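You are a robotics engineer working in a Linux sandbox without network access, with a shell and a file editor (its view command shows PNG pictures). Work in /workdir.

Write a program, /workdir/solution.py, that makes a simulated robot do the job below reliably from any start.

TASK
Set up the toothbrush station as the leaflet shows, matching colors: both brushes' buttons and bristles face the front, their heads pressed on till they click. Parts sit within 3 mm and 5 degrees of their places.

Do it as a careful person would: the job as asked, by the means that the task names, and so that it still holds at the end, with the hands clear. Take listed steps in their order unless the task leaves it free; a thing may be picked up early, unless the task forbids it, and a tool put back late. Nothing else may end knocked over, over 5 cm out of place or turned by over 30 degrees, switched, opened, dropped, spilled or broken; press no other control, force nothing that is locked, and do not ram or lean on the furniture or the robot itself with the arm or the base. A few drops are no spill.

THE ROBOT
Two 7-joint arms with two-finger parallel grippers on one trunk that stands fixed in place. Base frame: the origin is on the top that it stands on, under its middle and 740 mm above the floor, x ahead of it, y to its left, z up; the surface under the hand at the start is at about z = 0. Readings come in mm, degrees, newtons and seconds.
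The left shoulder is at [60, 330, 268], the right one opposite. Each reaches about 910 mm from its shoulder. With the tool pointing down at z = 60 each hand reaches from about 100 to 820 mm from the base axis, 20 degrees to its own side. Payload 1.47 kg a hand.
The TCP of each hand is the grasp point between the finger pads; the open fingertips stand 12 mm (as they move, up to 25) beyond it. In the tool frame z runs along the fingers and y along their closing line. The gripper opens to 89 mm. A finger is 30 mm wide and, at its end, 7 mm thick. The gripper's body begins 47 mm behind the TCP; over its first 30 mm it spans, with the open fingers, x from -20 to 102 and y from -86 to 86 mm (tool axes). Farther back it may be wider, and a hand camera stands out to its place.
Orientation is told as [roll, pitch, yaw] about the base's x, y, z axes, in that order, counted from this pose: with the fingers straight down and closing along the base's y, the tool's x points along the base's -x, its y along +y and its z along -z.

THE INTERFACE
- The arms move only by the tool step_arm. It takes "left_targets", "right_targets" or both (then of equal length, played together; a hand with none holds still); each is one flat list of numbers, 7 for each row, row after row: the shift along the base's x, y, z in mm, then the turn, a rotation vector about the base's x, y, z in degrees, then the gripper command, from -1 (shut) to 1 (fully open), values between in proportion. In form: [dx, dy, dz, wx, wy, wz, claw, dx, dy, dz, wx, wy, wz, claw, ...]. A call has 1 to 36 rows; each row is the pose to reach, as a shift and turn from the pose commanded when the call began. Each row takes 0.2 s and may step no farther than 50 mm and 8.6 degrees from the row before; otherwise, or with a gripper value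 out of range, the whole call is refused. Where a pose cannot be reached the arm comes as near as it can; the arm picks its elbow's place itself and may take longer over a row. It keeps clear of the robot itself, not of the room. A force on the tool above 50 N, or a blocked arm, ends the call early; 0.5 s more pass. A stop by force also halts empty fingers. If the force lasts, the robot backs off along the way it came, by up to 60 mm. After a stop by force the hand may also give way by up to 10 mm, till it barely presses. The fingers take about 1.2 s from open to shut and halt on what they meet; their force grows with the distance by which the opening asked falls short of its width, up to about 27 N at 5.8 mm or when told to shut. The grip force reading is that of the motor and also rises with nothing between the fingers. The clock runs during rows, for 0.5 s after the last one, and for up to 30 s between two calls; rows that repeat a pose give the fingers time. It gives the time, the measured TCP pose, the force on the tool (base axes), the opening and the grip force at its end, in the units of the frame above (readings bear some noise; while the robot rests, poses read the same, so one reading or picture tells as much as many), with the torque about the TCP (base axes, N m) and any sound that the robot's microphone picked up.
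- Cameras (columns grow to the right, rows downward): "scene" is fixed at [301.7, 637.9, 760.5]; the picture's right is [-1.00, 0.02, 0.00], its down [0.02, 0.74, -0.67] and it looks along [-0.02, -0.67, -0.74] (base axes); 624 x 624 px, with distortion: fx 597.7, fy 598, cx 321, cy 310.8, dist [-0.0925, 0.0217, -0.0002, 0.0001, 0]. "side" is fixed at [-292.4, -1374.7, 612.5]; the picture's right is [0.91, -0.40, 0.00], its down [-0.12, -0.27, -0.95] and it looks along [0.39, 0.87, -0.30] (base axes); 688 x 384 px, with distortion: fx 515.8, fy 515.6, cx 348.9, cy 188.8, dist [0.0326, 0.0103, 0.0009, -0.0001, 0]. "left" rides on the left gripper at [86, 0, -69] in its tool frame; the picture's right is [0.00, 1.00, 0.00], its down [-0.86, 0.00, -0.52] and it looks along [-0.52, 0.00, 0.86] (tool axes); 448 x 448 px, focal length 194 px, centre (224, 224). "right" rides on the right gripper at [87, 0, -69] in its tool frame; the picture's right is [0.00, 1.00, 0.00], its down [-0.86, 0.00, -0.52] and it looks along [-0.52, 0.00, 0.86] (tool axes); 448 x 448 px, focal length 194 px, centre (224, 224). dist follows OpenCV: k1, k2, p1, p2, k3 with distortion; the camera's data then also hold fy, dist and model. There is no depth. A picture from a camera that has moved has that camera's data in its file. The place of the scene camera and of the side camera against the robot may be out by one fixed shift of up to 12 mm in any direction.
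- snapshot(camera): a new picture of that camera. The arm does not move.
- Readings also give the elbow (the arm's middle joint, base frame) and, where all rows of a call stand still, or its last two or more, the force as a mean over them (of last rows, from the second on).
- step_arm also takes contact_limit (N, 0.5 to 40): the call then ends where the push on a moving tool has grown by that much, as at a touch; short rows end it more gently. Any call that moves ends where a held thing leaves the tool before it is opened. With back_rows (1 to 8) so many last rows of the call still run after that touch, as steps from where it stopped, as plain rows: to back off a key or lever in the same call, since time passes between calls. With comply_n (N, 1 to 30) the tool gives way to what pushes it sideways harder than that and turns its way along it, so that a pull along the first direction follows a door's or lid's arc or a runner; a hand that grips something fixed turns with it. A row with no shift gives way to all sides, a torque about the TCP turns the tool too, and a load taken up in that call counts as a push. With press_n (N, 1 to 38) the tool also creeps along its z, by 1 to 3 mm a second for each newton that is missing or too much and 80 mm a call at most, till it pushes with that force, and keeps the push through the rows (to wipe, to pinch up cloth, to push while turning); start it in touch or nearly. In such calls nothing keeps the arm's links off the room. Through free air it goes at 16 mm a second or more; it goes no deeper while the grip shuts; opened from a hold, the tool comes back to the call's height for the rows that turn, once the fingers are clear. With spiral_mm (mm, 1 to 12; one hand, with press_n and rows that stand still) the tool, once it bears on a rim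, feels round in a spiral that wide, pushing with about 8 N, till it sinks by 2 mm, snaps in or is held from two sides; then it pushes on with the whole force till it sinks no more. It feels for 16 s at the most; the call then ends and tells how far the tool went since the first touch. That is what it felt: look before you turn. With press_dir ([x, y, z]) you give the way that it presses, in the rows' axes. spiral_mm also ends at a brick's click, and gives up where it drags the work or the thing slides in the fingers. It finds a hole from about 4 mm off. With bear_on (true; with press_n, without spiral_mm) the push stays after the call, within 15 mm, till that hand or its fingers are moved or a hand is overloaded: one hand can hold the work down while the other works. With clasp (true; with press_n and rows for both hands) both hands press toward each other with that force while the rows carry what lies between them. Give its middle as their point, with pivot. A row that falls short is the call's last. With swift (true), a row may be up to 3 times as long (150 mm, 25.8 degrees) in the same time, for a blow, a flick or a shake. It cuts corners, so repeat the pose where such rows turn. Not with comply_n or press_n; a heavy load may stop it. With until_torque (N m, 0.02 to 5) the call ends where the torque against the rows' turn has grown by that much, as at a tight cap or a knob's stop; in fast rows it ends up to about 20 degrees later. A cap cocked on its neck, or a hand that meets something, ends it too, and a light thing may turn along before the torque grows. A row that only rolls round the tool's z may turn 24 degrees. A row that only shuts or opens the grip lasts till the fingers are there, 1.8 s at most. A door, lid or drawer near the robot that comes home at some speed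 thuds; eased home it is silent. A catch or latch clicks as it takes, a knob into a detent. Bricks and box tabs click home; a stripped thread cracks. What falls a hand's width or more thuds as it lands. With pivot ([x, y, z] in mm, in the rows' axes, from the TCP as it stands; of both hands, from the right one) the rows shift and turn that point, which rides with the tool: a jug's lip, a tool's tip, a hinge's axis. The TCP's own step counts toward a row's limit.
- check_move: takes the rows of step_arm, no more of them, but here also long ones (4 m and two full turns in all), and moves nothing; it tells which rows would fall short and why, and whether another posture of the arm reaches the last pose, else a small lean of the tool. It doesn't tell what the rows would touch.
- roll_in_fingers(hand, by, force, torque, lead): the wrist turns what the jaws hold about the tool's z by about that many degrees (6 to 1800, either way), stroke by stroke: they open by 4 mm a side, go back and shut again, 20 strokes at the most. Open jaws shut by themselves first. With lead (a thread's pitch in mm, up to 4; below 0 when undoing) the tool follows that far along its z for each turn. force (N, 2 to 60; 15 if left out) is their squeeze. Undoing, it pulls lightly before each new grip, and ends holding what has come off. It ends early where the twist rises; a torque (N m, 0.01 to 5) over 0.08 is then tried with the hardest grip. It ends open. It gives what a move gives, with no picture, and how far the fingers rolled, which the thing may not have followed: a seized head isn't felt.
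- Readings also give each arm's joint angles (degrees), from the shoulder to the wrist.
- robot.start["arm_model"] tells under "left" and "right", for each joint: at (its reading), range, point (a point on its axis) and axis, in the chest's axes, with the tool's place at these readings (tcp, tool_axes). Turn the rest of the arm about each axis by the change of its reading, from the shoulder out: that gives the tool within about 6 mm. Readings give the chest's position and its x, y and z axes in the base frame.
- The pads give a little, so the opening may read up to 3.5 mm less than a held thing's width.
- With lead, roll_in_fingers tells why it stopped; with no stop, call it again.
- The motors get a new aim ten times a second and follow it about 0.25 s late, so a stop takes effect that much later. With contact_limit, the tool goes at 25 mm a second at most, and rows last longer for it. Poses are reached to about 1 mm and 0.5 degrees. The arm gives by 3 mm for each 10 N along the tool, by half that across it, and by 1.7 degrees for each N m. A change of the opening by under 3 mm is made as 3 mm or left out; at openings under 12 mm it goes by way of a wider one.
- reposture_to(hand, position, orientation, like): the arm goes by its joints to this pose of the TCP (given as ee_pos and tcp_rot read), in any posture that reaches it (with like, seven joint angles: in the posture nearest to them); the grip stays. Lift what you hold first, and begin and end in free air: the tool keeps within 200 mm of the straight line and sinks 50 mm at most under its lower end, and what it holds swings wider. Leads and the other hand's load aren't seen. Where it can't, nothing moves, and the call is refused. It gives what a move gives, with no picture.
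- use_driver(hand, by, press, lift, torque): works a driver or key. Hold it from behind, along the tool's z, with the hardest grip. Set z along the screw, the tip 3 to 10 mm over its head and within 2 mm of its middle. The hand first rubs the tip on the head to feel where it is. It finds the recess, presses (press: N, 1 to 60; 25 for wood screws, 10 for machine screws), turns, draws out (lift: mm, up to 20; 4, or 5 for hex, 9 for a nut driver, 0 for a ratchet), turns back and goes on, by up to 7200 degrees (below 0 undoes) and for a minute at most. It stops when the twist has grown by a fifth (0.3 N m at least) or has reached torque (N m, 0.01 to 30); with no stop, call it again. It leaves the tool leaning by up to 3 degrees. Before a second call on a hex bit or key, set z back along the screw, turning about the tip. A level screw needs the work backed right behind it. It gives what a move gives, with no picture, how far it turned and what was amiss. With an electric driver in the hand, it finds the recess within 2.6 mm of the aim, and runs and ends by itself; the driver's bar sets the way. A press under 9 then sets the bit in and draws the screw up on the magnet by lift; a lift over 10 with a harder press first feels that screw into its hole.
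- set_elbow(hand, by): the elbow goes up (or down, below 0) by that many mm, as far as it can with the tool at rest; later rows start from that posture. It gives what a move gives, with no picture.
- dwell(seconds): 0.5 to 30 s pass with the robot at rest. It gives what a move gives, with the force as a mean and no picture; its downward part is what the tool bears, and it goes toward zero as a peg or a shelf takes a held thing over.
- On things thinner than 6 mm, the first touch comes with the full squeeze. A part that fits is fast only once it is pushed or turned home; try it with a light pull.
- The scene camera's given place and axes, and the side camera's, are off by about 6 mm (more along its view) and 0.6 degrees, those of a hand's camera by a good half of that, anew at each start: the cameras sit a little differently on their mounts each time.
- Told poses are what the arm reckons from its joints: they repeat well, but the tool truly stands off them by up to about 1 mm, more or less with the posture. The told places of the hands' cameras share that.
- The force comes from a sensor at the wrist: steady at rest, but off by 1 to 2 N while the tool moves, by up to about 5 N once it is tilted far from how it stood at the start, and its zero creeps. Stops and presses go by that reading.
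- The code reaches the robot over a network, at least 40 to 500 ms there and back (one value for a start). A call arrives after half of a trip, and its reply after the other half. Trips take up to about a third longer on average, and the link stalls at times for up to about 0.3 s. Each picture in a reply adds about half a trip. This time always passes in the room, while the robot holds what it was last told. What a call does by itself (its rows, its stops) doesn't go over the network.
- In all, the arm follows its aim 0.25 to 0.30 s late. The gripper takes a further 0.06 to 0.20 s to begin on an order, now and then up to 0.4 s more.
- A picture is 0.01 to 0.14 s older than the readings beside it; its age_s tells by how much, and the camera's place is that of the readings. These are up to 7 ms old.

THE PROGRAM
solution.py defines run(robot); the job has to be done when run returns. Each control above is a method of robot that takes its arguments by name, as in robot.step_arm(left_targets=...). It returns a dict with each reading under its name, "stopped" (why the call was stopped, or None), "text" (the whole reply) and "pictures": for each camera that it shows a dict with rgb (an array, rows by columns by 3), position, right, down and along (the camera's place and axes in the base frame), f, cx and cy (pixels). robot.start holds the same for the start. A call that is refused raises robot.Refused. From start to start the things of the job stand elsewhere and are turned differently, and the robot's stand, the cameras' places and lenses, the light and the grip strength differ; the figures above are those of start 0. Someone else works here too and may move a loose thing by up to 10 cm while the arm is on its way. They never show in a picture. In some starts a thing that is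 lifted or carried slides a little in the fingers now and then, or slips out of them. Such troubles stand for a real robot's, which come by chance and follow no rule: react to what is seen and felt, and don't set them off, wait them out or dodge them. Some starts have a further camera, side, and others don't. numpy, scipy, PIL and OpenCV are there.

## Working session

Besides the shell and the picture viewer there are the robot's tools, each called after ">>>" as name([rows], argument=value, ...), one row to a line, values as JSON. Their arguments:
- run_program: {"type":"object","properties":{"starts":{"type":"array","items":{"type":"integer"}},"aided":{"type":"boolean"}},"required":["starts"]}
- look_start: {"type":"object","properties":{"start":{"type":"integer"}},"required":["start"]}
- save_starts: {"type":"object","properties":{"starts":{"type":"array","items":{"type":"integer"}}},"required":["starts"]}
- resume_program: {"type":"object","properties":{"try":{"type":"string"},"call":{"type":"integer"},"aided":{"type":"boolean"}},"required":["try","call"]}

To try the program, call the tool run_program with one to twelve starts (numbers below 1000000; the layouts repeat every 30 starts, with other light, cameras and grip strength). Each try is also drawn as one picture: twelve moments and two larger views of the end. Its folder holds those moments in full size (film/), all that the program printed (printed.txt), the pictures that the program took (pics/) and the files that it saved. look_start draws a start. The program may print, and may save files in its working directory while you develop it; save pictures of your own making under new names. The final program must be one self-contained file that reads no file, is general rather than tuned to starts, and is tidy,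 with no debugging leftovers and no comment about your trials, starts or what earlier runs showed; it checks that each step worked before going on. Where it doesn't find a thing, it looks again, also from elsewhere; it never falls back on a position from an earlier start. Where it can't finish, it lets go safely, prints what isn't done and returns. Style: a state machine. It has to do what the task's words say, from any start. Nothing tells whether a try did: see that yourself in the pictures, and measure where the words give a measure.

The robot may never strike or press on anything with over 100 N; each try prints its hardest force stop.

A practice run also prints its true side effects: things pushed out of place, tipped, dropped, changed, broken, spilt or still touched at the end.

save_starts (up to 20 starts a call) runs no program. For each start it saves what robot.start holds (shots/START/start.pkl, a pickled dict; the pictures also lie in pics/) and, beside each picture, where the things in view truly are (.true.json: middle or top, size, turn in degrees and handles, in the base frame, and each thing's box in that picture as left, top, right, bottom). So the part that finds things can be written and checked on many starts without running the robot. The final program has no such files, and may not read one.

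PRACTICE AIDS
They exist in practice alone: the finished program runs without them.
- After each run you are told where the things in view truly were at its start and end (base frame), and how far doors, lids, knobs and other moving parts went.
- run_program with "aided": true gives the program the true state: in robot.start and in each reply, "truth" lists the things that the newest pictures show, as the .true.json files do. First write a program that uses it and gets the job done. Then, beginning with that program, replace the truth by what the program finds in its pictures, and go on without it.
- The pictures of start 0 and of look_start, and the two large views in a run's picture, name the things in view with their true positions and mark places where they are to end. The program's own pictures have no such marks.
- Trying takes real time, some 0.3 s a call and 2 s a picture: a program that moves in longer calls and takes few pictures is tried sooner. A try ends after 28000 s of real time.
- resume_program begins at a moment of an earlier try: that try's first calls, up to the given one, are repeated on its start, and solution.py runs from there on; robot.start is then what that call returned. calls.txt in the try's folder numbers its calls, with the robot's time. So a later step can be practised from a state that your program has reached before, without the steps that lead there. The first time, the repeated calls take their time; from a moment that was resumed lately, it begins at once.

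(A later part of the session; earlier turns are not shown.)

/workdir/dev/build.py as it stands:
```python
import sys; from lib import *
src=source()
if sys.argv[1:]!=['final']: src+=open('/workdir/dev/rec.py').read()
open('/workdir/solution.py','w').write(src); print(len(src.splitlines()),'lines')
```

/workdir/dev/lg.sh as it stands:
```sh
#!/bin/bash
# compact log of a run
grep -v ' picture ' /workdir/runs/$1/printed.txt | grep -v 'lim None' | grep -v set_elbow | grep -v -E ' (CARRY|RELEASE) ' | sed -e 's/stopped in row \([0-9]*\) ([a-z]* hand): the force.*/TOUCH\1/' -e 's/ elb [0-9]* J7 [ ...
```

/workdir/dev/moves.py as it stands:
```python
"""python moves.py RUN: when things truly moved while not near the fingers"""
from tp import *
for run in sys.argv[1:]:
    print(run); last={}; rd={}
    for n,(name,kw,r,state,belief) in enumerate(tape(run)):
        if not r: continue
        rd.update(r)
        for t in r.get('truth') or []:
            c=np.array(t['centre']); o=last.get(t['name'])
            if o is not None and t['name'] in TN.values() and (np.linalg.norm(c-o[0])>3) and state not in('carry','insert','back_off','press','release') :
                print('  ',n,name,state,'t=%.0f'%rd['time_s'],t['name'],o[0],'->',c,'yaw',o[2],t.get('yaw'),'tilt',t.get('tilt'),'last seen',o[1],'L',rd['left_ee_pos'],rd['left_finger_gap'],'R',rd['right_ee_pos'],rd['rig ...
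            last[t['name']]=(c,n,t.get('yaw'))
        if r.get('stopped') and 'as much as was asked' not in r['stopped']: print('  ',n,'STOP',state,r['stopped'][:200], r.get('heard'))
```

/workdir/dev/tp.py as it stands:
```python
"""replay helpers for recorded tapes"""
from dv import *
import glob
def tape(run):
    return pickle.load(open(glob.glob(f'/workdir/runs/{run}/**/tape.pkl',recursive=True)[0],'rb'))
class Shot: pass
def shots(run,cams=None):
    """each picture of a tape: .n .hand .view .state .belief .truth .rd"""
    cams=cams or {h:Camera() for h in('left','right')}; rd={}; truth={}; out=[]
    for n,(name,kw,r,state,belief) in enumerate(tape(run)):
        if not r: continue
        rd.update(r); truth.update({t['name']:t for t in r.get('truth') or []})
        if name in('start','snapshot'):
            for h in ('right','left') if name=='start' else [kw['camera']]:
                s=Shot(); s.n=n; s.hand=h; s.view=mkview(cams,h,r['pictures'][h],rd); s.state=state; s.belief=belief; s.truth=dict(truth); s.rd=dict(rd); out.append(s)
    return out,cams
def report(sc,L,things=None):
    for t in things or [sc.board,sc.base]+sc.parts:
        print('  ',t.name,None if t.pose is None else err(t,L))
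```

```bash
cd /workdir/runs/023_start12; grep -c SEAT plans.txt; grep HALT plans.txt; grep -E 'ASIDE' plans.txt | cut -c1-170 | sed 's/  */ /g'; echo; grep -v ASIDE plans.txt | grep -v '{}' | grep -v LAYOUT| sed 's/  */ /g' | cut -c1-170
```

```text
300
0 drawer right z10 at [166. 168.] pick [ -0. -7. -130. 211. 428.] place [ -0. -0. 0. 67. 250.] 32 30 ASIDE 0.3s [1, 0] {}
1 drawer right z10 at [169. 151.] pick [ 0. -8. 59. 22. 411.] place [ 0. -0. 0. 60. 272.] 32 30 ASIDE 0.3s [1, 0] {}
2 drawer left z10 at [205. 135.] pick [ 0. -0. 0. 53. 168.] place [ 0. -0. 0. 64. 325.] 32 30 ASIDE 0.2s [1, 0] {}
2 cover right z104 at [ 399. -256.] pick [ -0. -0. -5. 17. 293.] place [ -0. -0. -15. 26. 367.] 34 32 ASIDE 1.1s [1, 0] {}
3 drawer right z10 at [179. 166.] pick [ 0. -0. 29. 48. 435.] place [ -0. -0. 0. 63. 316.] 32 30 ASIDE 0.2s [1, 0] {}
4 drawer left z10 at [263. 224.] pick [ -0. 0. 227. 254. 153.] place [ 0. -0. 0. 60. 280.] 32 30 ASIDE 0.4s [1, 0] {}
5 drawer right z10 at [206. 132.] pick [ -0. -5. -149. 224. 403.] place [ 0. -0. -0. 55. 230.] 32 30 ASIDE 0.5s [1, 0] {}
6 drawer left z10 at [245. 82.] pick [ 0. 0. 173. 226. 234.] place [ -0. -0. 0. 64. 325.] 32 30 ASIDE 0.3s [1, 0] {}
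6 cover right z104 at [ 401. -264.] pick [ -0. -0. -19. 30. 293.] place [ -0. -0. -15. 23. 363.] 34 32 ASIDE 1.2s [1, 0] {}
7 drawer right z10 at [203. 160.] pick [ -0. 0. -145. 219. 435.] place [ -0. -0. 0. 70. 297.] 32 30 ASIDE 0.4s [1, 0] {}
7 blue handle left z128 at [378. 290.] pick [ 0. -0. 20. 27. 276.] place [ 0. -0. 30. 37. 216.] 40 38 ASIDE 3.8s [1, 0] {}
8 drawer right z10 at [201. 119.] pick [ -0. -6. -168. 244. 388.] place [ -0. -0. -0. 55. 230.] 32 30 ASIDE 0.5s [1, 0] {}
9 drawer right z10 at [205. 235.] pick [ 0. -0. 0. 76. 508.] place [ 0. -0. 0. 66. 361.] 32 30 ASIDE 0.3s [1, 0] {}
10 drawer right z10 at [177. 147.] pick [ 0. -7. -210. 290. 409.] place [ -0. -0. 0. 70. 297.] 32 30 ASIDE 0.5s [1, 0] {}
11 drawer right z10 at [171. 202.] pick [ 0. -7. 73. 8. 463.] place [ -0. -0. 0. 66. 361.] 32 30 ASIDE 0.3s [1, 0] {}
12 drawer right z8 at [204. 205.] pick [ -0. -9. -76. 155. 470.] place [ -0. -0. -90. 148. 364.] 89 84 ASIDE 1.0s [8, 7] {'ther arm': 5, "t's body": 2}
13 drawer right z10 at [184. 248.] pick [ 0. 0. -199. 277. 516.] place [ 0. 0. -180. 246. 361.] 32 30 ASIDE 0.3s [1, 0] {}
14 drawer right z10 at [130. 142.] pick [ 0. -6. 43. 42. 399.] place [ -0. -0. 0. 60. 272.] 32 30 ASIDE 0.2s [1, 0] {}
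15 drawer right z10 at [153. 121.] pick [ -0. 0. -128. 206. 385.] place [ 0. 0. -180. 250. 297.] 32 30 ASIDE 0.4s [1, 0] {}
16 drawer right z10 at [123. 127.] pick [ -0. -6. -5. 90. 383.] place [ 0. -0. 0. 55. 230.] 32 30 ASIDE 0.2s [1, 0] {}
17 drawer right z10 at [155. 185.] pick [ 0. -0. 0. 80. 448.] place [ 0. -0. 0. 70. 297.] 32 30 ASIDE 0.5s [1, 0] {}
18 drawer left z10 at [267. 97.] pick [ 0. 0. 173. 221. 236.] place [ -0. -0. -0. 64. 325.] 32 30 ASIDE 0.3s [1, 0] {}
18 cup right z16 at [165. 234.] pick [ 2. -0. -0. 79. 489.] place [ 0. -0. 0. 67. 446.] 72 70 ASIDE 4.6s [2, 1] {"t's body": 1}
19 drawer right z10 at [205. 235.] pick [ 10. -1. -98. 173. 466.] place [ 0. 10. 0. 64. 315.] 32 30 ASIDE 0.3s [1, 0] {}
20 drawer right z10 at [175. 180.] pick [ 0. -0. 39. 38. 447.] place [ 0. -0. 0. 66. 361.] 32 30 ASIDE 0.2s [1, 0] {}
20 cover right z104 at [ 397. -156.] pick [ -0. -0. -17. 44. 323.] place [ 0. -0. 0. 23. 395.] 34 32 ASIDE 1.0s [1, 0] {}
21 drawer left z10 at [150. 75.] pick [ -0. -9. 209. 288. 184.] place [ -0. 0. 180. 247. 370.] 32 30 ASIDE 0.4s [1, 0] {}
22 drawer right z10 at [142. 153.] pick [ 0. -5. -241. 324. 411.] place [ -0. -0. 0. 70. 297.] 32 30 ASIDE 0.5s [2, 1] {'ther arm': 1}
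23 drawer left z10 at [174. 87.] pick [ 0. -7. 89. 160. 181.] place [ 0. -0. 0. 64. 325.] 32 30 ASIDE 0.2s [1, 0] {}
23 blue handle left z128 at [428. 240.] pick [ 0. -0. 20. 34. 329.] place [ 0. -0. -0. 28. 252.] 40 38 ASIDE 3.7s [1, 0] {}
24 drawer right z10 at [244. 274.] pick [ -0. 0. -124. 197. 556.] place [ 0. -0. 0. 66. 361.] 32 30 ASIDE 0.5s [1, 0] {}
24 blue handle left z128 at [428. 340.] pick [ 0. -0. 20. 18. 319.] place [ 0. -0. 30. 23. 276.] 40 38 ASIDE 3.4s [1, 0] {}
25 drawer right z10 at [142. 111.] pick [ -0. -5. -109. 191. 369.] place [ -0. 0. -180. 240. 272.] 32 30 ASIDE 0.3s [1, 0] {}
26 drawer right z10 at [246. 192.] pick [ -0. 0. -92. 162. 478.] place [ -0. -0. 0. 55. 230.] 32 30 ASIDE 0.5s [1, 0] {}
27 drawer right z10 at [156. 133.] pick [ -0. -7. -126. 208. 392.] place [ -0. 0. -180. 240. 272.] 32 30 ASIDE 0.4s [1, 0] {}
28 drawer right z10 at [216. 162.] pick [ 0. -7. -235. 311. 432.] place [ 0. -0. -0. 60. 272.] 32 30 ASIDE 0.3s [1, 0] {}
29 drawer right z10 at [199. 163.] pick [ 0. -5. -222. 299. 431.] place [ 0. -0. 0. 60. 272.] 32 30 ASIDE 0.4s [1, 0] {}

19 sand timer left z68 at [312. 276.] pick [ 0. -0. 14. 26. 193.] place [ 0. -0. 15. 59. 380.] 38 36 SEAT 1.1s [2, 1] {"t's body": 1}
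22 sand timer left z68 at [415. 79.] pick [ 0. -0. 20. 55. 365.] place [ 0. -0. 15. 59. 380.] 38 36 SEAT 0.6s [2, 1] {"t's body": 1}
```

```bash
cd /workdir/dev; export OMP_NUM_THREADS=1; python build.py; (timeout 500 python mock.py "[12,21,2,7,18,6,29]" msd 1 > /tmp/mk_a.txt 2>&1 &  timeout 500 python mock.py "[0,4,10,16,20,24,27]" mbsd 2 > /tmp/mk_b.txt 2>&1; wait); cat /tmp/mk_a.txt /tmp/mk_b.txt | grep -v 'is set up' | sed -e 's/\[[-0-9. ]*\]//g' | cut -c1-420
```

```text
1927 lines
START 12 msd 1 ok  sim 439 pics 76 calls 142 cpu 32 ['slide drawer  1.3', 'slip drawer ', 'set down drawer', 'moved yellow head ', 'moved green head ', 'moved cover ', 'slide cover  0.7', 'slide pink handle  2.3', 'moved blue handle ', 'slide blue handle  -0.8']
START 21 msd 1 ok  sim 514 pics 87 calls 165 cpu 37 ['slip drawer ', 'slip drawer ', 'set down drawer', 'slip drawer ', 'set down drawer', 'moved sand timer ', 'moved cover ', 'moved cup ', 'slide cup  -0.7', 'moved pink handle ', 'slide blue head  0.4']
Not in place: green head, cover, cup, pink handle, blue handle, blue head, pink head
START 2 msd 1 BAD [('green head', array([-23.6,  73. ,  90. ,  15.3])), ('cover', array([-26. , 168.5,   0. ,   0. ])), ('cup', array([-26. , 275.8,   0. ,   0. ])), ('pink handle', array([-26. , 225.1,   0. ,  25. ])), ('blue handle', array([-26. , 244.9,   0. ,  20. ])), ('blue head', array([-146.6,  560.3,    0. ,   20. ])), ('pink head', array([-146.6,  465.4,    0. ,   25. ]))] sim 376 pics 72 calls 142 cpu 41 [
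START 7 msd 1 ok  sim 1070 pics 173 calls 330 cpu 80 ['slip drawer ', 'set down drawer', 'moved sand timer ', 'set down blue handle', 'slide sand timer  1.9', 'slip yellow head ', 'laid down yellow head', 'set down yellow head', 'slide yellow head  0.1', 'moved green head ', 'slip green head ', 'slide green head  1.1', 'laid down green head', 'set down green head', 'slip green head ', 'touch hand hits wall', 'set dow
START 18 msd 1 ok  sim 846 pics 145 calls 266 cpu 68 ['moved drawer ', 'set down drawer', 'moved sand timer ', 'slip sand timer ', 'laid down sand timer', 'moved yellow head ', 'slide yellow head  -2.9', 'touch rim yellow head 2.1', 'moved green head ', 'slide cup  -0.8', 'set down cup', 'slide cup  2.2', 'moved blue handle ', 'slide blue handle  -3.1', 'slip blue head ', 'laid down blue head', 'set down blue head', 
START 6 msd 1 ok  sim 580 pics 97 calls 187 cpu 43 ['moved drawer ', 'set down drawer', 'slide yellow head  1.5', 'set down cover', 'slide green head  -0.2', 'moved cover ', 'slide cover  6.6', 'slide cup  0.7', 'slip cup ', 'slip pink handle ', 'laid down pink handle', 'set down pink handle', 'moved blue head ']
START 0 mbsd 2 ok  sim 685 pics 107 calls 206 cpu 59 ['moved base ', 'set down drawer', 'moved base ', 'slide sand timer  -1.9', 'moved green head ', 'slide green head  -2.6', 'slide cover  3.4', 'slide cup  -3.9', 'moved base ', 'moved blue handle ', 'slip blue handle ', 'set down blue handle', 'slide blue head  -2.0', 'touch rim blue head 2.2', 'slide pink head  -0.4', 'COLLISION held blue handle hits blue head', '
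Not in place: green head, cover, cup, pink handle, blue handle, blue head, pink head
START 4 mbsd 2 BAD [('green head', array([-27.5, 130.9,  90. ,  47.1])), ('cover', array([225.6, 403.8,   0.2,   0. ])), ('cup', array([-26. , 255.3,   0. ,   0. ])), ('pink handle', array([-26. , 225.1,   0. ,  25. ])), ('blue handle', array([-26. , 244.9,   0. ,  20. ])), ('blue head', array([-146.6,  560.3,    0. ,   20. ])), ('pink head', array([-146.6,  465.4,    0. ,   25. ]))] sim 556 pics 106 calls 184 cpu 61
START 10 mbsd 2 ok  sim 483 pics 78 calls 154 cpu 34 ['set down drawer', 'touch rim sand timer 1.3', 'moved yellow head ', 'slide cover  4.5', 'slide pink handle  -2.8', 'slide blue handle  -0.7', 'slip pink head ', 'set down pink head']
Not in place: pink handle, blue handle, blue head, pink head
START 16 mbsd 2 BAD [('pink handle', array([-26. , 319.8,   0. ,  94.6])), ('blue handle', array([-26. , 262.5,   0. ,  13.8])), ('blue head', array([-146.6,  560.3,    0. ,   26.2])), ('pink head', array([-146.6,  531.1,    0. ,   18.8]))] sim 373 pics 68 calls 122 cpu 31 ['slide drawer  -2.6', 'set down drawer', 'moved base ', 'slide sand timer  -2.0', 'slide yellow head  -0.7', 'slide pink handle  1.1', 'slip pink
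START 20 mbsd 2 ok  sim 586 pics 95 calls 186 cpu 51 ['moved base ', 'set down drawer', 'set down cover', 'slip cover ', 'moved cup ', 'slide blue handle  0.3', 'slip blue handle ', 'set down blue handle', 'slide blue handle  1.8', 'slide blue head  6.2', 'moved base ', 'COLLISION hand hits blue head']
Not in place: blue handle
START 24 mbsd 2 BAD [('blue handle', array([-26. , 160.3,   0. ,  23.2])), ('blue head', array([ 26. , 159.8,   0. ,   0. ]))] sim 649 pics 106 calls 198 cpu 69 ['slide drawer  1.6', 'set down drawer', 'set down blue handle', 'touch rim sand timer 1.1', 'moved base ', 'slide yellow head  3.3', 'moved cover ', 'slide cup  -4.4', 'moved pink handle ', 'moved blue handle ', 'COLLISION held blue handle hits blue head', '
```

```bash
cd /workdir/dev; export OMP_NUM_THREADS=1; rm -rf /tmp/src_024; cp -r ../src /tmp/src_024; nohup sh -c 'python mock.py 2 msd 1 > /tmp/v2.txt 2>&1; python mock.py 4 mbsd 2 > /tmp/v4.txt 2>&1; python mock.py 16 mbsd 2 > /tmp/v16.txt 2>&1; python mock.py 24 mbsd 2 > /tmp/v24.txt 2>&1; python mock.py 0 mbsd 2 > /tmp/v0.txt 2>&1' >/dev/null 2>&1 &
```

```text
(no output)
```

>>> run_program(starts=[72,62,67,78], aided=true)

```text
start 72: the program ran to its end; ended at 444 s after 237 calls; force stops 0; side effects: none; picture: runs/024_start72/film.png
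truly, at the start (base frame, mm): blue toothbrush handle middle [428.0, 340.0, 91.0], turned -70.0 degrees; pink toothbrush handle middle [428.0, 260.0, 91.0], turned -115.0 degrees; green brush head middle [356.0, -130.0, 48.0], turned -90.0 degrees; yellow brush head middle [276.0, -130.0, 48.0], turned -90.0 degrees; brush head cover middle [469.0, -172.0, 64.0], turned -19.0 degrees; upturned gargle cup middle [244.0, 342.0, 48.0], turned -39.0 degrees; sand timer middle [460.0, 20.0, 49.0], turned 142.0 degrees; drip drawer middle [190.0, 229.0, 17.0], turned -76.0 degrees; blue brush head middle [276.0, -199.0, 48.0], turned -110.0 degrees; pink brush head middle [356.0, -201.0, 48.0], turned -65.0 degrees; toothbrush station base middle [398.0, 70.0, 34.0], turned -90.0 degrees; toothbrush board middle [358.0, 70.0, 11.0], turned -90.0 degrees; toothbrush station leaflet middle [634.0, 66.0, 133.0], turned -91.0 degrees; blue guest towel middle [349.0, -452.0, 22.0], its own corners [[425.0, -549.0, 3.0], [329.0, -486.0, 3.0], [217.0, -489.0, 35.0], [402.0, -305.0, 13.0]], 30% lying open
truly, at the end (base frame, mm): blue toothbrush handle middle [379.0, 100.0, 117.0], turned -89.0 degrees; pink toothbrush handle middle [379.0, 41.0, 117.0], turned -88.0 degrees; green brush head middle [396.0, -9.0, 82.0], turned -90.0 degrees; yellow brush head middle [396.0, -33.0, 82.0], turned -90.0 degrees; brush head cover middle [397.0, -22.0, 90.0], turned -23.0 degrees; upturned gargle cup middle [399.0, 162.0, 75.0], turned -42.0 degrees; sand timer middle [428.0, 71.0, 75.0], turned 141.0 degrees; drip drawer middle [371.0, 72.0, 22.0], turned -90.0 degrees; blue brush head middle [377.0, 100.0, 220.0], turned -90.0 degrees; pink brush head middle [377.0, 41.0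, 220.0], turned -89.0 degrees; blue guest towel middle [349.0, -452.0, 22.0], its own corners [[425.0, -549.0, 3.0], [329.0, -486.0, 3.0], [217.0, -489.0, 34.0], [401.0, -304.0, 13.0]], 30% lying open; lavender guest soap middle [417.0, 530.0, 19.0], turned -86.0 degrees; lavender guest soap middle [483.0, 530.0, 19.0], turned -93.0 degrees; bamboo drain grid middle [450.0, 628.0, 19.0], turned -2.0 degrees
4 -1.9] yaw -0.7 lean 0.1/0 | base err [ 0.1  0.3 -0.2] yaw -0.0 lean 0.3/0 | out -2.4
  431   971 PRESS     0.0s pink head err [ 0.3  0.4 -1.9] yaw -0.7 lean 0.1/0 | base err [ 0.1  0.3 -0.2] yaw -0.0 lean 0.3/0 | out -2.4
      #232 l rows 1 lim None at [376.0, 41.1, 261.0] [0.0, -0.1, 90.6] miss [ 0.2 -0.1 -0. ] F [0.7, -0.1, 0.2] gap 27.9 elb 565 J7 -49  
      #233 l rows 5 lim None at [375.8, 41.3, 332.9] [0.0, -0.1, 90.6] miss [-0.3  0.2 -0.1] F [0.7, 0.0, -0.1] gap 27.9 elb 565 J7 -50  
  434   974 RELEASE   0.0s 
      #234 picture left 
  434   975 VERIFY    0.3s pink head err [-0.1 -1.3  0.5] yaw -0.7 lean 1.0/0 | base err [ 0.1  0.3 -0.2] yaw -0.0 lean 0.3/0 | off [-0.1  1.7  0.9  0.3] placed True
        fits pink head:0.88/119 pink head:0.90/118 pink head:0.89/115 pink head:0.89/113 base:0.84/353 base:0.85/353
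  434   975 CHOOSE    0.0s 
      #235 l rows 17 lim None at [228.3, 70.3, 250.0] [0.0, -25.1, 10.0] miss [ 0.2 -0.   0. ] F [0.8, -0.9, 0.5] gap 27.9 elb 520 J7 -100  
      #236 picture left 
  439   981 INSPECT   0.8s 
        board err [ 0.   0.4 -7.1] yaw -0.0 lean 0.0/0
        base err [ 0.1  0.3 -0.2] yaw -0.0 lean 0.3/0
        drawer err [ 1.9 -0.6  0.1] yaw -0.2 lean 3.2/0
        sand timer err [ 0.5 -0.9 -0.6] lean 0.3/0
        yellow head err [-0.4  0.5 -0.5] yaw -0.1 lean 1.2/0
        green head err [-0.3  0.6 -0.6] yaw 0.1 lean 1.5/0
        cover err [ 0.5 -0.1 -0.3] lean 0.2/0
        cup err [-0.7 -0.4 -0.1] lean 1.0/0
        pink handle err [-0.2 -0.7  0.5] yaw -1.6 lean 0.3/0
        blue handle err [0.1 0.2 0.3] yaw -0.0 lean 0.1/0
        blue head err [-1.2 -0.1 -0.1] yaw 0.4 lean 0.3/0
        pink head err [-0.1 -1.3  0.5] yaw -0.7 lean 1.0/0
        mounts [[-1.61, -1.28, -1.26, -0.11, 0.19, -0.31], [-4.02, 1.92, -3.67, 0.19, 0.07, -0.0]]
        fits base:0.89/291 base:0.89/291 drawer:0.96/355 drawer:0.96/357 sand timer:0.79/68 sand timer:0.78/64 cover:0.49/244 cover:0.49/243 cup:0.92/131 cup:0.92/131 pink handle:0.80/155 pink handle:0.81/154 pink handle:0.81/155 pink handle:0.81/157 blue handle:0.88/189 blue handle:0.87/188 blue handle:0.87/189 blue handle:0.87/189 blue head:0.51/156 blue head:0.49/155 blue head:0.51/155 blue head:0.47/138 pink head:0.00/0 pink head:0.00/0 pink head:0.00/0 pink head:0.00/0
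      #237 l rows 15 lim None at [329.6, 470.4, 379.5] [0.2, 0.1, 49.9] miss [-0.4  0.4 -0.5] F [0.5, -0.2, 0.1] gap 27.9 elb 510 J7 -130  
The toothbrush station is set up.
  444   985 FINISH    0.0s

start 62: the program ran to its end; ended at 459 s after 214 calls; force stops 0; side effects: none; picture: runs/024_start62/film.png
truly, at the start (base frame, mm): blue toothbrush handle middle [428.0, 240.0, 91.0], turned -70.0 degrees; pink toothbrush handle middle [428.0, 160.0, 91.0], turned -115.0 degrees; green brush head middle [356.0, -230.0, 48.0], turned -90.0 degrees; yellow brush head middle [276.0, -230.0, 48.0], turned -90.0 degrees; brush head cover middle [399.0, -256.0, 64.0], turned -80.0 degrees; upturned gargle cup middle [202.0, 256.0, 48.0], turned 160.0 degrees; sand timer middle [479.0, 208.0, 48.0], turned 91.0 degrees; drip drawer middle [252.0, 135.0, 18.0], turned -90.0 degrees; blue brush head middle [276.0, -299.0, 48.0], turned -110.0 degrees; pink brush head middle [356.0, -301.0, 48.0], turned -65.0 degrees; toothbrush station base middle [398.0, -30.0, 34.0], turned -90.0 degrees; toothbrush station leaflet middle [640.0, -68.0, 133.0], turned -88.0 degrees; toothbrush board middle [358.0, -30.0, 11.0], turned -90.0 degrees; lavender guest soap middle [483.0, 430.0, 19.0], turned -93.0 degrees; lavender guest soap middle [417.0, 430.0, 19.0], turned -86.0 degrees; blue guest towel middle [349.0, -552.0, 22.0], its own corners [[425.0, -649.0, 3.0], [329.0, -586.0, 3.0], [217.0, -589.0, 34.0], [402.0, -405.0, 13.0]], 30% lying open
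truly, at the end (base frame, mm): blue toothbrush handle middle [379.0, 0.0, 117.0], turned -90.0 degrees; pink toothbrush handle middle [379.0, -60.0, 118.0], turned -90.0 degrees; green brush head middle [395.0, -109.0, 82.0], turned -90.0 degrees; yellow brush head middle [396.0, -134.0, 82.0], turned -90.0 degrees; brush head cover middle [398.0, -121.0, 90.0], turned -66.0 degrees; upturned gargle cup middle [399.0, 62.0, 75.0], turned 175.0 degrees; sand timer middle [428.0, -30.0, 75.0], turned 91.0 degrees; drip drawer middle [371.0, -30.0, 23.0], turned -90.0 degrees; blue brush head middle [377.0, 0.0, 220.0], turned -90.0 degrees; pink brush head middle [377.0, -60.0, 220.0], turned -91.0 degrees; blue guest towel middle [349.0, -552.0, 22.0], its own corners [[425.0, -649.0, 3.0], [329.0, -586.0, 3.0], [217.0, -589.0, 35.0], [402.0, -404.0, 12.0]], 30% lying open; lavender guest soap middle [417.0, 430.0, 19.0], turned -86.0 degrees; bamboo drain grid middle [450.0, 528.0, 19.0], turned -2.0 degrees; lavender guest soap middle [483.0, 430.0, 19.0], turned -93.0 degrees; china soap dish middle [575.0, 480.0, 18.0], turned -90.0 degrees; soap board middle [563.0, 480.0, 4.0], turned -90.0 degrees
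 0.0s pink head err [0.9 0.1 0. ] yaw 0.8 lean 0.2/1 | base err [0.2 0.  0.1] yaw -0.1 lean 0.1/0 | out -0.8
  444   979 PRESS     0.0s pink head err [0.9 0.1 0. ] yaw 0.8 lean 0.2/1 | base err [0.2 0.  0.1] yaw -0.1 lean 0.1/0 | out -0.8
      #209 l rows 1 lim None at [376.7, -59.9, 262.9] [0.6, 0.2, 89.6] miss [ 0.3 -0.3 -0.1] F [0.1, -0.6, -0.2] gap 27.9 elb 555 J7 -38  
      #210 l rows 5 lim None at [376.5, -59.1, 334.8] [0.5, 0.0, 89.6] miss [-0.6  0.5 -0.2] F [-0.1, -0.3, -0.4] gap 27.9 elb 555 J7 -38  
  448   984 RELEASE   0.0s 
      #211 picture left 
  448   985 VERIFY    0.3s pink head err [1.3 0.1 0.8] yaw 0.8 lean 0.7/1 | base err [0.2 0.  0.1] yaw -0.1 lean 0.1/0 | off [-0.1  0.6  0.5  0.1] placed True
        fits pink head:0.93/126 pink head:0.92/123 pink head:0.93/124 pink head:0.92/123 base:0.84/420 base:0.84/420
  448   985 CHOOSE    0.0s 
      #212 l rows 17 lim None at [228.6, -30.4, 250.2] [0.0, -25.2, 10.3] miss [ 0.4 -0.4  0.2] F [0.0, -0.1, -0.7] gap 27.9 elb 559 J7 -89  
      #213 picture left 
  453   992 INSPECT   0.8s 
        board err [-0.  -0.1 -7.2] yaw -0.1 lean 0.0/0
        base err [0.2 0.  0.1] yaw -0.1 lean 0.1/0
        drawer err [ 2.  -0.4 -0.5] yaw 0.1 lean 1.7/0
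        sand timer err [ 1.2  0.1 -0.3] lean 0.1/0
        yellow head err [ 0.1 -0.3 -0.1] yaw -0.2 lean 0.6/0
        green head err [ 0.4 -1.  -0.1] yaw -0.1 lean 0.4/0
        cover err [ 0.4 -1.2 -0.2] lean 0.7/0
        cup err [-0.   0.1  0.3] lean 0.7/0
        pink handle err [ 0.5 -0.5 -0.1] yaw 0.0 lean 0.2/0
        blue handle err [0.9 0.1 0.7] yaw 0.6 lean 0.1/0
        blue head err [1.  0.5 0.4] yaw -0.1 lean 0.9/0
        pink head err [1.3 0.1 0.8] yaw 0.8 lean 0.7/1
        mounts [[-0.18, -2.19, -5.68, 0.09, 0.26, -0.09], [3.14, 0.47, 6.66, 0.0, -0.14, -0.27]]
        fits base:0.86/306 base:0.86/306 drawer:0.96/379 drawer:0.96/379 sand timer:0.82/95 sand timer:0.82/94 cover:0.63/251 cover:0.65/251 cup:0.93/138 cup:0.93/138 pink handle:0.87/152 pink handle:0.87/152 pink handle:0.87/151 pink handle:0.87/151 blue handle:0.89/200 blue handle:0.89/200 blue handle:0.89/200 blue handle:0.88/200 blue head:0.59/165 blue head:0.55/170 blue head:0.58/170 blue head:0.56/170 pink head:0.00/0 pink head:0.00/0 pink head:0.00/0 pink head:0.00/0
      #214 l rows 17 lim None at [330.2, 470.4, 379.5] [0.1, 0.1, 50.2] miss [ 0.2  0.4 -0.5] F [0.1, -0.5, -0.3] gap 27.9 elb 513 J7 -131  
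The toothbrush station is set up.
  458   997 FINISH    0.0s

start 67: the program ran to its end; ended at 480 s after 244 calls; force stops 0; side effects: none; picture: runs/024_start67/film.png
truly, at the start (base frame, mm): blue toothbrush handle middle [378.0, 290.0, 91.0], turned -70.0 degrees; pink toothbrush handle middle [378.0, 210.0, 91.0], turned -115.0 degrees; green brush head middle [306.0, -180.0, 48.0], turned -90.0 degrees; yellow brush head middle [226.0, -180.0, 48.0], turned -90.0 degrees; brush head cover middle [401.0, -257.0, 65.0], turned -130.0 degrees; upturned gargle cup middle [267.0, 408.0, 48.0], turned 121.0 degrees; sand timer middle [405.0, 294.0, 48.0], turned -133.0 degrees; drip drawer middle [165.0, 133.0, 18.0], turned 125.0 degrees; blue brush head middle [226.0, -249.0, 49.0], turned -110.0 degrees; pink brush head middle [306.0, -251.0, 49.0], turned -65.0 degrees; toothbrush station base middle [348.0, 20.0, 34.0], turned -90.0 degrees; toothbrush station leaflet middle [603.0, -10.0, 133.0], turned -90.0 degrees; toothbrush board middle [308.0, 20.0, 11.0], turned -90.0 degrees; lavender guest soap middle [433.0, 480.0, 19.0], turned -93.0 degrees; lavender guest soap middle [367.0, 480.0, 19.0], turned -86.0 degrees
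truly, at the end (base frame, mm): blue toothbrush handle middle [330.0, 51.0, 117.0], turned -91.0 degrees; pink toothbrush handle middle [330.0, -10.0, 117.0], turned -90.0 degrees; green brush head middle [346.0, -59.0, 82.0], turned -90.0 degrees; yellow brush head middle [346.0, -83.0, 82.0], turned -90.0 degrees; brush head cover middle [348.0, -71.0, 90.0], turned -130.0 degrees; upturned gargle cup middle [349.0, 112.0, 75.0], turned 90.0 degrees; sand timer middle [379.0, 20.0, 75.0], turned -163.0 degrees; drip drawer middle [321.0, 20.0, 22.0], turned -90.0 degrees; blue brush head middle [328.0, 51.0, 220.0], turned -90.0 degrees; pink brush head middle [328.0, -9.0, 220.0], turned -90.0 degrees; blue guest towel middle [299.0, -502.0, 22.0], its own corners [[375.0, -600.0, 3.0], [279.0, -536.0, 3.0], [167.0, -539.0, 35.0], [352.0, -354.0, 12.0]], 30% lying open; lavender guest soap middle [367.0, 480.0, 19.0], turned -86.0 degrees; lavender guest soap middle [433.0, 480.0, 19.0], turned -93.0 degrees; bamboo drain grid middle [400.0, 578.0, 19.0], turned -2.0 degrees; china soap dish middle [525.0, 530.0, 18.0], turned -90.0 degrees; soap board middle [513.0, 530.0, 4.0], turned -90.0 degrees
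.2 -0.1] yaw 0.1 lean 0.1/1 | base err [ 0.5 -0.1  0.1] yaw 0.1 lean 0.2/0 | out -1.1
      #238 r rows 2 lim None at [327.2, -7.5, 263.2] [-0.8, -0.6, -90.4] miss [-0.3 -0.2  0.3] F [0.2, -0.2, -1.5] gap 14.1 elb 560 J7 -50  
      #239 r rows 1 lim None at [327.2, -7.6, 263.2] [-0.8, -0.6, -90.4] miss [-0.3 -0.3  0.3] F [0.1, -0.5, -0.8] gap 27.9 elb 560 J7 -50  
      #240 r rows 5 lim None at [328.9, -6.3, 335.5] [-0.8, -0.6, -90.4] miss [0.7 0.3 0.5] F [-0.3, -0.4, -0.7] gap 27.9 elb 560 J7 -49  
  470  1119 RELEASE   0.0s 
      #241 picture right 
  470  1120 VERIFY    0.3s pink head err [-0.1  0.4  1. ] yaw 0.1 lean 0.6/0 | base err [ 0.5 -0.1  0.1] yaw 0.1 lean 0.2/0 | off [-0.   0.4  0.5  0. ] placed True
        fits pink head:0.93/140 pink head:0.93/141 pink head:0.93/139 pink head:0.93/138 base:0.91/462 base:0.92/461
  470  1120 CHOOSE    0.0s 
      #242 r rows 17 lim None at [177.8, 19.9, 250.5] [0.4, -25.1, -10.2] miss [-0.7 -0.   0.5] F [0.2, -0.4, -0.2] gap 27.9 elb 527 J7 -98  
      #243 picture right 
  475  1126 INSPECT   0.8s 
        board err [ 0.4  0.2 -5.7] yaw -0.0 lean 0.2/0
        base err [ 0.5 -0.1  0.1] yaw 0.1 lean 0.2/0
        drawer err [ 1.3 -0.1  0.6] yaw 0.1 lean 0.9/0
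        sand timer err [ 0.6  0.  -0.3] lean 0.1/0
        yellow head err [ 0.7 -0.1  0.1] yaw 0.1 lean 0.8/0
        green head err [ 0.3 -0.1 -0. ] yaw 0.2 lean 1.0/0
        cover err [ 0.7 -1.   0.1] lean 0.7/0
        cup err [ 0.2  0.4 -0. ] lean 1.0/0
        pink handle err [-0.4  0.1  1.1] yaw 0.7 lean 0.2/0
        blue handle err [ 0.1 -0.5  0.8] yaw 0.8 lean 0.2/0
        blue head err [0.1 1.  0.7] yaw -0.0 lean 1.1/0
        pink head err [-2.3  0.3  0.9] yaw 0.8 lean 1.2/0
        mounts [[0.86, -0.32, 1.52, 0.13, 0.01, 0.03], [-0.1, 0.23, 3.42, 0.06, 0.2, -0.1]]
        fits base:0.90/295 base:0.89/295 drawer:0.96/366 drawer:0.96/366 sand timer:0.83/88 sand timer:0.83/88 cover:0.53/179 cover:0.52/180 cup:0.94/159 cup:0.94/159 pink handle:0.93/194 pink handle:0.94/194 pink handle:0.93/194 pink handle:0.93/194 blue handle:0.89/155 blue handle:0.89/155 blue handle:0.89/154 blue handle:0.89/154 blue head:0.00/0 blue head:0.00/0 blue head:0.00/0 blue head:0.00/0 pink head:0.47/196 pink head:0.44/196 pink head:0.46/196 pink head:0.45/195
      #244 r rows 17 lim None at [330.0, -470.0, 379.8] [-0.1, 0.0, -50.0] miss [ 0.   0.  -0.2] F [0.0, -0.1, -0.5] gap 27.9 elb 527 J7 -138  
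The toothbrush station is set up.
  480  1130 FINISH    0.0s

start 78: the program ran to its end; ended at 413 s after 209 calls; force stops 0; side effects: none; picture: runs/024_start78/film.png
truly, at the start (base frame, mm): blue toothbrush handle middle [428.0, 240.0, 91.0], turned -70.0 degrees; pink toothbrush handle middle [428.0, 160.0, 91.0], turned -115.0 degrees; green brush head middle [356.0, -230.0, 48.0], turned -90.0 degrees; yellow brush head middle [276.0, -230.0, 48.0], turned -90.0 degrees; brush head cover middle [460.0, -288.0, 64.0], turned -16.0 degrees; upturned gargle cup middle [141.0, 234.0, 28.0], turned -92.0 degrees; sand timer middle [336.0, 251.0, 48.0], turned 46.0 degrees; drip drawer middle [221.0, 103.0, 18.0], turned 83.0 degrees; blue brush head middle [276.0, -299.0, 49.0], turned -110.0 degrees; pink brush head middle [356.0, -301.0, 49.0], turned -65.0 degrees; toothbrush station base middle [398.0, -30.0, 34.0], turned -90.0 degrees; toothbrush station leaflet middle [635.0, -69.0, 133.0], turned -89.0 degrees; toothbrush board middle [358.0, -30.0, 11.0], turned -90.0 degrees; blue guest towel middle [349.0, -552.0, 22.0], its own corners [[425.0, -649.0, 3.0], [329.0, -586.0, 3.0], [217.0, -589.0, 34.0], [402.0, -405.0, 13.0]], 30% lying open
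truly, at the end (base frame, mm): blue toothbrush handle middle [428.0, 240.0, 91.0], turned -70.0 degrees; pink toothbrush handle middle [428.0, 160.0, 91.0], turned -115.0 degrees; green brush head middle [396.0, -109.0, 82.0], turned -90.0 degrees; yellow brush head middle [396.0, -134.0, 82.0], turned -91.0 degrees; brush head cover middle [398.0, -122.0, 90.0], turned -2.0 degrees; upturned gargle cup middle [340.0, 501.0, 28.0], turned -41.0 degrees; sand timer middle [429.0, -30.0, 75.0], turned 46.0 degrees; drip drawer middle [372.0, -30.0, 23.0], turned -90.0 degrees; blue brush head middle [276.0, -299.0, 49.0], turned -110.0 degrees; pink brush head middle [356.0, -301.0, 49.0], turned -65.0 degrees; blue guest towel middle [349.0, -552.0, 22.0], its own corners [[425.0, -649.0, 3.0], [329.0, -586.0, 3.0], [217.0, -589.0, 35.0], [402.0, -404.0, 12.0]], 30% lying open; lavender guest soap middle [417.0, 430.0, 19.0], turned -86.0 degrees; bamboo drain grid middle [450.0, 528.0, 19.0], turned -2.0 degrees; lavender guest soap middle [483.0, 430.0, 19.0], turned -93.0 degrees; china soap dish middle [575.0, 480.0, 18.0], turned -90.0 degrees; soap board middle [563.0, 480.0, 4.0], turned -90.0 degrees
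240.1] [-0.1, 0.0, -169.8] miss [ 0.3 -0.1  0.1] F [-0.9, 0.2, -0.1] gap 31.7 elb 531 J7 23  
      #201 picture right 
  381   885 FIND      2.1s 
        board err [-0.2 -0.6 -6.6] yaw -0.1 lean 0.2/0
        base err [ 0.2 -0.3  0.4] yaw -0.1 lean 0.1/0
        drawer err [-1.4 -0.3 -0.1] yaw -0.2 lean 1.6/0
        sand timer err [-0.4  0.3  0. ] lean 0.5/0
        yellow head err [-0.8  0.7  0.4] yaw 0.9 lean 0.5/0
        green head err [-1.3 -0.9  0.4] yaw -0.1 lean 0.6/0
        cover err [-1.1  0.1  0.4] lean 0.4/0
        cup err [-4.4 -5.7 -2.9] lean 27.5/135
        pink handle err [0.3 0.4 0.2] yaw -0.9 lean 0.2/0
        blue handle MISSING
        blue head err [-1.4 -1.2 -0.9] yaw -1.2 lean 0.2/0
        pink head err [-0.9 -1.1 -1. ] yaw -1.5 lean 0.2/0
        mounts [[3.68, -2.57, -2.92, -0.24, -0.36, 0.3], [0.04, -0.58, 4.94, -0.02, 0.04, -0.0]]
        fits base:0.84/403 base:0.84/404 base:0.84/477 base:0.83/477 base:0.79/671 base:0.81/670 base:0.87/599 base:0.86/599 base:0.85/2142 base:0.83/2162 blue handle:0.02/180 blue handle:0.01/182 blue handle:0.01/217 blue handle:0.31/487 blue handle:0.13/508 blue handle:0.13/478 blue handle:0.18/474 blue handle:0.33/451
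      #202 l rows 23 lim 6 at [330.4, 469.6, 289.3] [0.2, -0.3, 50.1] miss [ 0.6 -0.3 -0.6] F [-0.1, 0.8, -0.5] gap 55.2 elb 500 J7 -130  
      #203 l rows 23 lim 6 at [330.1, 469.7, 199.3] [0.2, -0.3, 50.0] miss [ 0.3 -0.2 -0.6] F [0.4, 0.6, -0.3] gap 55.2 elb 502 J7 -129  
      #204 l rows 23 lim 6 at [330.0, 469.7, 109.9] [0.2, -0.3, 50.0] miss [ 0.2 -0.2 -0. ] F [-0.1, 0.7, -0.2] gap 55.2 elb 525 J7 -128  
      #205 l rows 23 lim 6 at [330.2, 469.8, 59.4] [0.2, -0.3, 50.0] miss [ 0.4 -0.1 39.5] F [0.1, 0.3, -0.5] gap 55.2 elb 545 J7 -130 stopped in row 15 (left hand): the force on the tool changed by as much as was asked; the  
      #206 l rows 1 lim None at [330.2, 469.9, 59.4] [0.2, -0.3, 50.0] miss [ 0.4 -0.   0. ] F [-0.2, 0.0, 0.0] gap 68.0 elb 545 J7 -130  
      #207 l rows 5 lim None at [329.8, 469.8, 131.8] [0.2, -0.3, 50.0] miss [-0.1  0.1  0.4] F [0.4, 0.6, -0.6] gap 68.0 elb 518 J7 -129  
      #208 r rows 21 lim None at [330.6, -469.8, 379.9] [-0.2, 0.1, -49.9] miss [ 0.6  0.2 -0.1] F [-0.5, -0.2, 0.2] gap 31.7 elb 421 J7 -105  
      #209 l rows 13 lim None at [330.4, 469.6, 380.2] [0.0, 0.0, 50.0] miss [ 0.4 -0.4  0.2] F [0.2, 0.5, 0.1] gap 68.0 elb 515 J7 -132  
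Not in place: cup, pink handle, blue handle, blue head, pink head
  413   933 FINISH    0.1s
```

```bash
cd /workdir/dev; bash lg.sh 024_start78 190 | grep -v '^        [a-z ]* err' | grep -v mounts | awk '/cover.*placed True/{f=1} f' | head -60; python moves.py 024_start78
```

```text
  212   542 VERIFY    0.2s cover err [-2.1 -0.1  0.6] lean 0.5/0 | off [-0.2  1.5  0.4  0. ] placed True
        fits cover:0.57/248 cover:0.67/248 base:0.82/615 base:0.83/615
  216   547 CHOOSE    0.3s cup left hold z48 pick [  1.6  44.7  -2.1  18.4 232.5] place [ -0.3 -44.9  -0.   59.8 239.8] open 70.5 rel 68.5 SEAT
  222   557 APPROACH  0.2s cup err [ 1.7  1.6 -3.3] lean 89.7/92 
        fits cup:0.67/283 cup:0.62/283 base:0.00/0 base:0.00/0 cup:0.63/340 cup:0.63/340
      #116 l rows 15 lim 6 at [157.5, 235.6, 31.5] [0.0, 44.7, 0.9] miss [-0.2 -0.3 -0.3] F [0.5, 0.4, 0.1] gap 70.4  
  228   566 GRASP     0.0s cup err [ 2.8 -0.2 -2.5] lean 89.7/91 
  233   578 ALIGN     0.2s cup err [-2.3 -1.   3.6] lean 6.0/179 | in hand [ 3.6  0.4 -5.1] [ 0.1 -6.1 -0.4]
        fits base:0.71/993 base:0.73/899 cup:0.75/256 cup:0.28/343 cup:0.22/295
  233   578 REPLAN    0.0s cup left hold z48 pick [ -0.2 -44.9  -0.1  59.7 239.3] place [ -0.2 -38.8  -0.4  55.5 253.4] open 70.5 rel 68.5 SEAT
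  235   583 ALIGN     0.2s cup err [-3.5 -0.2  3.6] lean 1.9/175 | in hand [ 1.  -0.1 -1. ] [-0.9 -1.6  0.1]
        fits base:0.78/972 base:0.82/968 cup:0.81/268 cup:0.38/289 cup:0.19/305
      #123 l rows 12 lim 6 at [398.3, 61.0, 103.5] [-0.9, -37.3, -0.2] miss [ 0.4 -0.3 19.9] F [0.2, 0.0, -0.3] gap 55.2 TOUCH9
  238   588 INSERT    0.0s cup err [-3.1  0.2  3.7] lean 0.3/173 | out 14.9
  239   591 BACK_OFF  0.0s 
  239   592 ALIGN     0.2s cup err [-2.9 -0.8 -1.2] lean 5.9/173 | in hand [ 4.4 -0.6  2.1] [-1.3 -7.5  0.1]
        fits base:0.82/959 base:0.82/958 cup:0.57/271 cup:0.31/321 cup:0.26/324
  239   592 REPLAN    0.0s cup left hold z48 pick [ -1.1 -37.2  -0.6  53.9 256.1] place [ -1.4 -31.3  -0.7  50.4 265.9] open 70.5 rel 68.5 SEAT
  241   597 ALIGN     0.2s cup err [-3.7 -0.4  1.8] lean 4.6/167 | in hand [ 0.  -0.2 -2. ] [-0.3 -4.9  0.1]
        fits base:0.81/871 base:0.80/872 cup:0.61/267 cup:0.33/307 cup:0.24/309
      #129 l rows 12 lim 6 at [401.2, 61.8, 106.6] [-1.4, -26.5, -0.8] miss [-0.4 -0.2 20.8] F [-0.1, 0.3, 1.6] gap 55.2 TOUCH9
  244   603 INSERT    0.0s cup err [-3.8 -0.7  1.7] lean 0.2/162 | out 15.8
  245   606 BACK_OFF  0.0s 
      #131 l rows 6 lim 6 at [403.8, 61.3, 106.6] [-1.4, -26.5, -0.3] miss [ 0.4 -0.7 13. ] F [0.2, 0.2, 0.0] gap 55.2 TOUCH5
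  247   610 INSERT    0.0s cup err [-3.2 -1.3 -6.1] lean 0.2/162 | out 8.0
  248   612 BACK_OFF  0.0s 
      #133 l rows 6 lim 6 at [400.0, 61.6, 106.5] [-1.4, -26.5, -0.3] miss [ 0.2 -0.5 12.9] F [-0.2, 0.2, 1.3] gap 55.2 TOUCH5
  250   616 INSERT    0.0s cup err [-3.  -1.  -6.2] lean 0.2/162 | out 7.9
  250   618 BACK_OFF  0.0s 
      #135 l rows 6 lim 6 at [403.0, 59.5, 106.7] [-1.4, -26.5, -0.3] miss [ 0.6 -0.9 13.1] F [0.0, 0.0, 0.3] gap 55.2 TOUCH5
  252   622 INSERT    0.0s cup err [-3.  -1.1 -6. ] lean 0.2/162 | out 8.1
  253   625 BACK_OFF  0.0s 
      #137 l rows 6 lim 6 at [401.1, 62.7, 106.6] [-1.9, -26.2, -0.6] miss [ 0.4 -1.  13. ] F [-0.4, 0.4, 0.8] gap 55.2 TOUCH5
  255   628 INSERT    0.0s cup err [-3.1 -1.  -6.1] lean 0.7/162 | out 8.0
  256   631 BACK_OFF  0.0s 
      #139 l rows 6 lim 6 at [402.8, 63.6, 106.4] [-1.4, -26.5, -0.3] miss [ 0.3 -0.  12.8] F [0.1, 0.4, 0.3] gap 55.2 TOUCH5
  257   636 INSERT    0.0s cup err [-3.2 -1.  -6.3] lean 0.2/162 | out 7.8
  258   638 BACK_OFF  0.0s 
      #141 l rows 6 lim 6 at [401.0, 59.8, 106.2] [-1.4, -26.5, -0.3] miss [ 0.4 -0.7 12.6] F [0.0, 0.0, 0.6] gap 55.2 TOUCH5
  260   644 INSERT    0.0s cup err [-3.  -0.8 -6.5] lean 0.2/162 | out 7.6
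  261   646 BACK_OFF  0.0s 
      #143 l rows 7 lim 6 at [405.8, 61.6, 106.4] [-1.4, -26.6, -0.3] miss [ 0.6 -0.4 12.8] F [0.7, 0.0, 0.4] gap 55.2 TOUCH6
  263   651 INSERT    0.0s cup err [-3.2 -1.  -6.3] lean 0.3/162 | out 7.8
  264   653 BACK_OFF  0.0s 
      #145 l rows 7 lim 6 at [398.0, 61.0, 106.4] [-1.4, -26.5, -0.8] miss [ 0.  -1.1 12.8] F [0.4, 0.4, 0.7] gap 55.2 TOUCH6
  266   658 INSERT    0.0s cup err [-3.1 -0.5 -6.3] lean 0.2/162 | out 7.8
      FORGET base
  267   661 BACK_OFF  0.0s 
  283   694 FIND      0.7s 
        fits base:0.56/1383 base:0.88/924
  288   705 REPLAN    0.0s cup left hold z48 pick [ -0.   -0.1  50.   22.5 424.8] place [ -1.7 -26.5  -1.   47.3 278. ] open 70.5 rel 68.5 SEAT
  294   718 ALIGN     0.3s cup err [-4.5 -0.4 -6.1] lean 1.4/162 | in hand [ 1.2  0.4 -1.4] [-0.2  1.3  0.2]
        fits base:0.79/884 base:0.80/887 cup:0.46/309 cup:0.26/297 cup:0.30/285
      #158 l rows 12 lim 6 at [402.7, 61.7, 106.1] [-1.8, -27.6, -0.4] miss [-0.3 -0.3 13. ] F [-0.6, 0.5, 1.4] gap 55.2 TOUCH11
  297   726 INSERT    0.0s cup err [-4.8 -0.5 -6.1] lean 0.4/163 | out 8.0
  298   728 BACK_OFF  0.0s 
      #160 l rows 6 lim 6 at [406.7, 59.5, 106.2] [-1.8, -27.6, -0.4] miss [ 1.  -0.8 13.1] F [0.5, 0.3, -0.1] gap 55.2 TOUCH5
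  300   731 INSERT    0.0s cup err [-4.8 -0.7 -6. ] lean 0.4/163 | out 8.1
  301   734 BACK_OFF  0.0s 
      #162 l rows 7 lim 6 at [401.2, 63.1, 106.1] [-1.3, -27.9, -0.6] miss [ 0.8 -0.7 13. ] F [-0.5, 0.3, 1.3] gap 55.2 TOUCH6
024_start78
   147 step_arm find t=271 upturned gargle cup [396.  62. 117.] -> [323. 463. 365.] yaw -92.0 -41.0 tilt 135 last seen 146 L [329.8, 470.1, 379.5] 55.2 R [329.2, -469.8, 379.8] 31.7
   175 step_arm find t=323 upturned gargle cup [263. 133.  80.] -> [323. 463. 365.] yaw -61.0 -41.0 tilt 135 last seen 174 L [329.5, 469.7, 379.7] 55.2 R [330.0, -470.2, 380.1] 31.7
   202 step_arm finish t=388 upturned gargle cup [323. 463. 365.] -> [324. 463. 275.] yaw -41.0 -41.0 tilt 135 last seen 201 L [330.4, 469.6, 289.3] 55.2 R [338.2, -220.6, 240.1] 31.7
   203 step_arm finish t=394 upturned gargle cup [324. 463. 275.] -> [324. 463. 185.] yaw -41.0 -41.0 tilt 135 last seen 202 L [330.1, 469.7, 199.3] 55.2 R [338.2, -220.6, 240.1] 31.7
   204 step_arm finish t=399 upturned gargle cup [324. 463. 185.] -> [324. 463.  96.] yaw -41.0 -41.0 tilt 135 last seen 203 L [330.0, 469.7, 109.9] 55.2 R [338.2, -220.6, 240.1] 31.7
   205 step_arm finish t=402 upturned gargle cup [324. 463.  96.] -> [324. 462.  46.] yaw -41.0 -41.0 tilt 134 last seen 204 L [330.2, 469.8, 59.4] 55.2 R [338.2, -220.6, 240.1] 31.7
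   206 step_arm finish t=404 upturned gargle cup [324. 462.  46.] -> [340. 501.  27.] yaw -41.0 -41.0 tilt 92 last seen 205 L [330.2, 469.9, 59.4] 68.0 R [338.2, -220.6, 240.1] 31.7
```

```bash
cd /workdir/dev; grep -E 'picture|FORGET|ALIGN|FIND ' ../runs/024_start78/printed.txt | awk '/#11[0-9]/{f=1} f' | cut -c1-60 | tr '\n' ';' | sed 's/  */ /g' | cut -c1-1500; cat show.py; python show.py 024_start78 119 121 x2
```

```text
 #113 picture left ; #115 picture left ; #119 picture left ; 233 578 ALIGN 0.2s cup err [-2.3 -1. 3.6] lean 6.0; #122 picture left ; 235 583 ALIGN 0.2s cup err [-3.5 -0.2 3.6] lean 1.9; #125 picture left ; 239 592 ALIGN 0.2s cup err [-2.9 -0.8 -1.2] lean 5.9; #128 picture left ; 241 597 ALIGN 0.2s cup err [-3.7 -0.4 1.8] lean 4.6; FORGET base; #149 picture right ; #151 picture right ; #153 picture right ; 283 694 FIND 0.7s ; #157 picture left ; 294 718 ALIGN 0.3s cup err [-4.5 -0.4 -6.1] lean 1.4; #174 picture left ; FORGET blue handle; 319 770 ALIGN 0.2s cup err [-4.4 -2.7 -5.8] lean 0.2; #177 picture right ; 328 788 FIND 0.6s ; #179 picture right ; #181 picture right ; #183 picture right ; #185 picture right ; 344 820 FIND 2.0s ; #187 picture right ; #189 picture right ; #191 picture right ; #193 picture right ; 362 854 FIND 2.2s ; #195 picture right ; #197 picture right ; #199 picture right ; #201 picture right ; 381 885 FIND 2.1s ;
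"""python show.py RUN n1 n2 ... : pictures of a tape with the beliefs that followed drawn in"""
from tp import *
import re
def mounts(run,cams):
    m=[eval(l.split('mounts')[1]) for l in open(f'/workdir/runs/{run}/printed.txt') if l.strip().startswith('mounts')]
    if m: cams["right"].mount,cams["left"].mount=map(np.array,m[min(1,len(m)-1)])
class Hand:
    def __init__(s,n): s.name=n
def scene_of(belief):
    sc=Scene()
    for t in [sc.board,sc.base]+sc.parts:
        t.pose,h,t.placed=belief[t.name]; t.holder=h and Hand(h)
        if h: t.pivot=np.array(t.holds[0].at,float)
    return sc
if __name__=='__main__':
    run=sys.argv[1]; S,cams=shots(run); mounts(run,cams); ims=[]; raw='raw' in sys.argv; sca=next((float(a[1:]) for a in sys.argv if a[0]=='x'),2)
    for s in S:
        if str(s.n) in sys.argv[2:]:
            sc=scene_of(s.belief)
            im=overlay(s.view,sc.known(),s=2) if not raw else np.ascontiguousarray(cv2.resize(s.view.rgb[::-1,::-1,::-1].astype(np.uint8),None,fx=2,fy=2,interpolation=cv2.INTER_CUBIC))
            im=cv2.resize(im,None,fx=sca/2,fy=sca/2,interpolation=cv2.INTER_AREA); cv2.putText(im,f'{s.n} {s.hand} {s.state}',(5,20),0,.6,(0,0,255),2); ims.append(im)
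    sheet(ims,min(len(ims),max(1,int(2000/448/sca))))
```

```bash
cd /workdir/dev; python show.py 024_start78 119 174 x1.6
```

```text
(no output)
```

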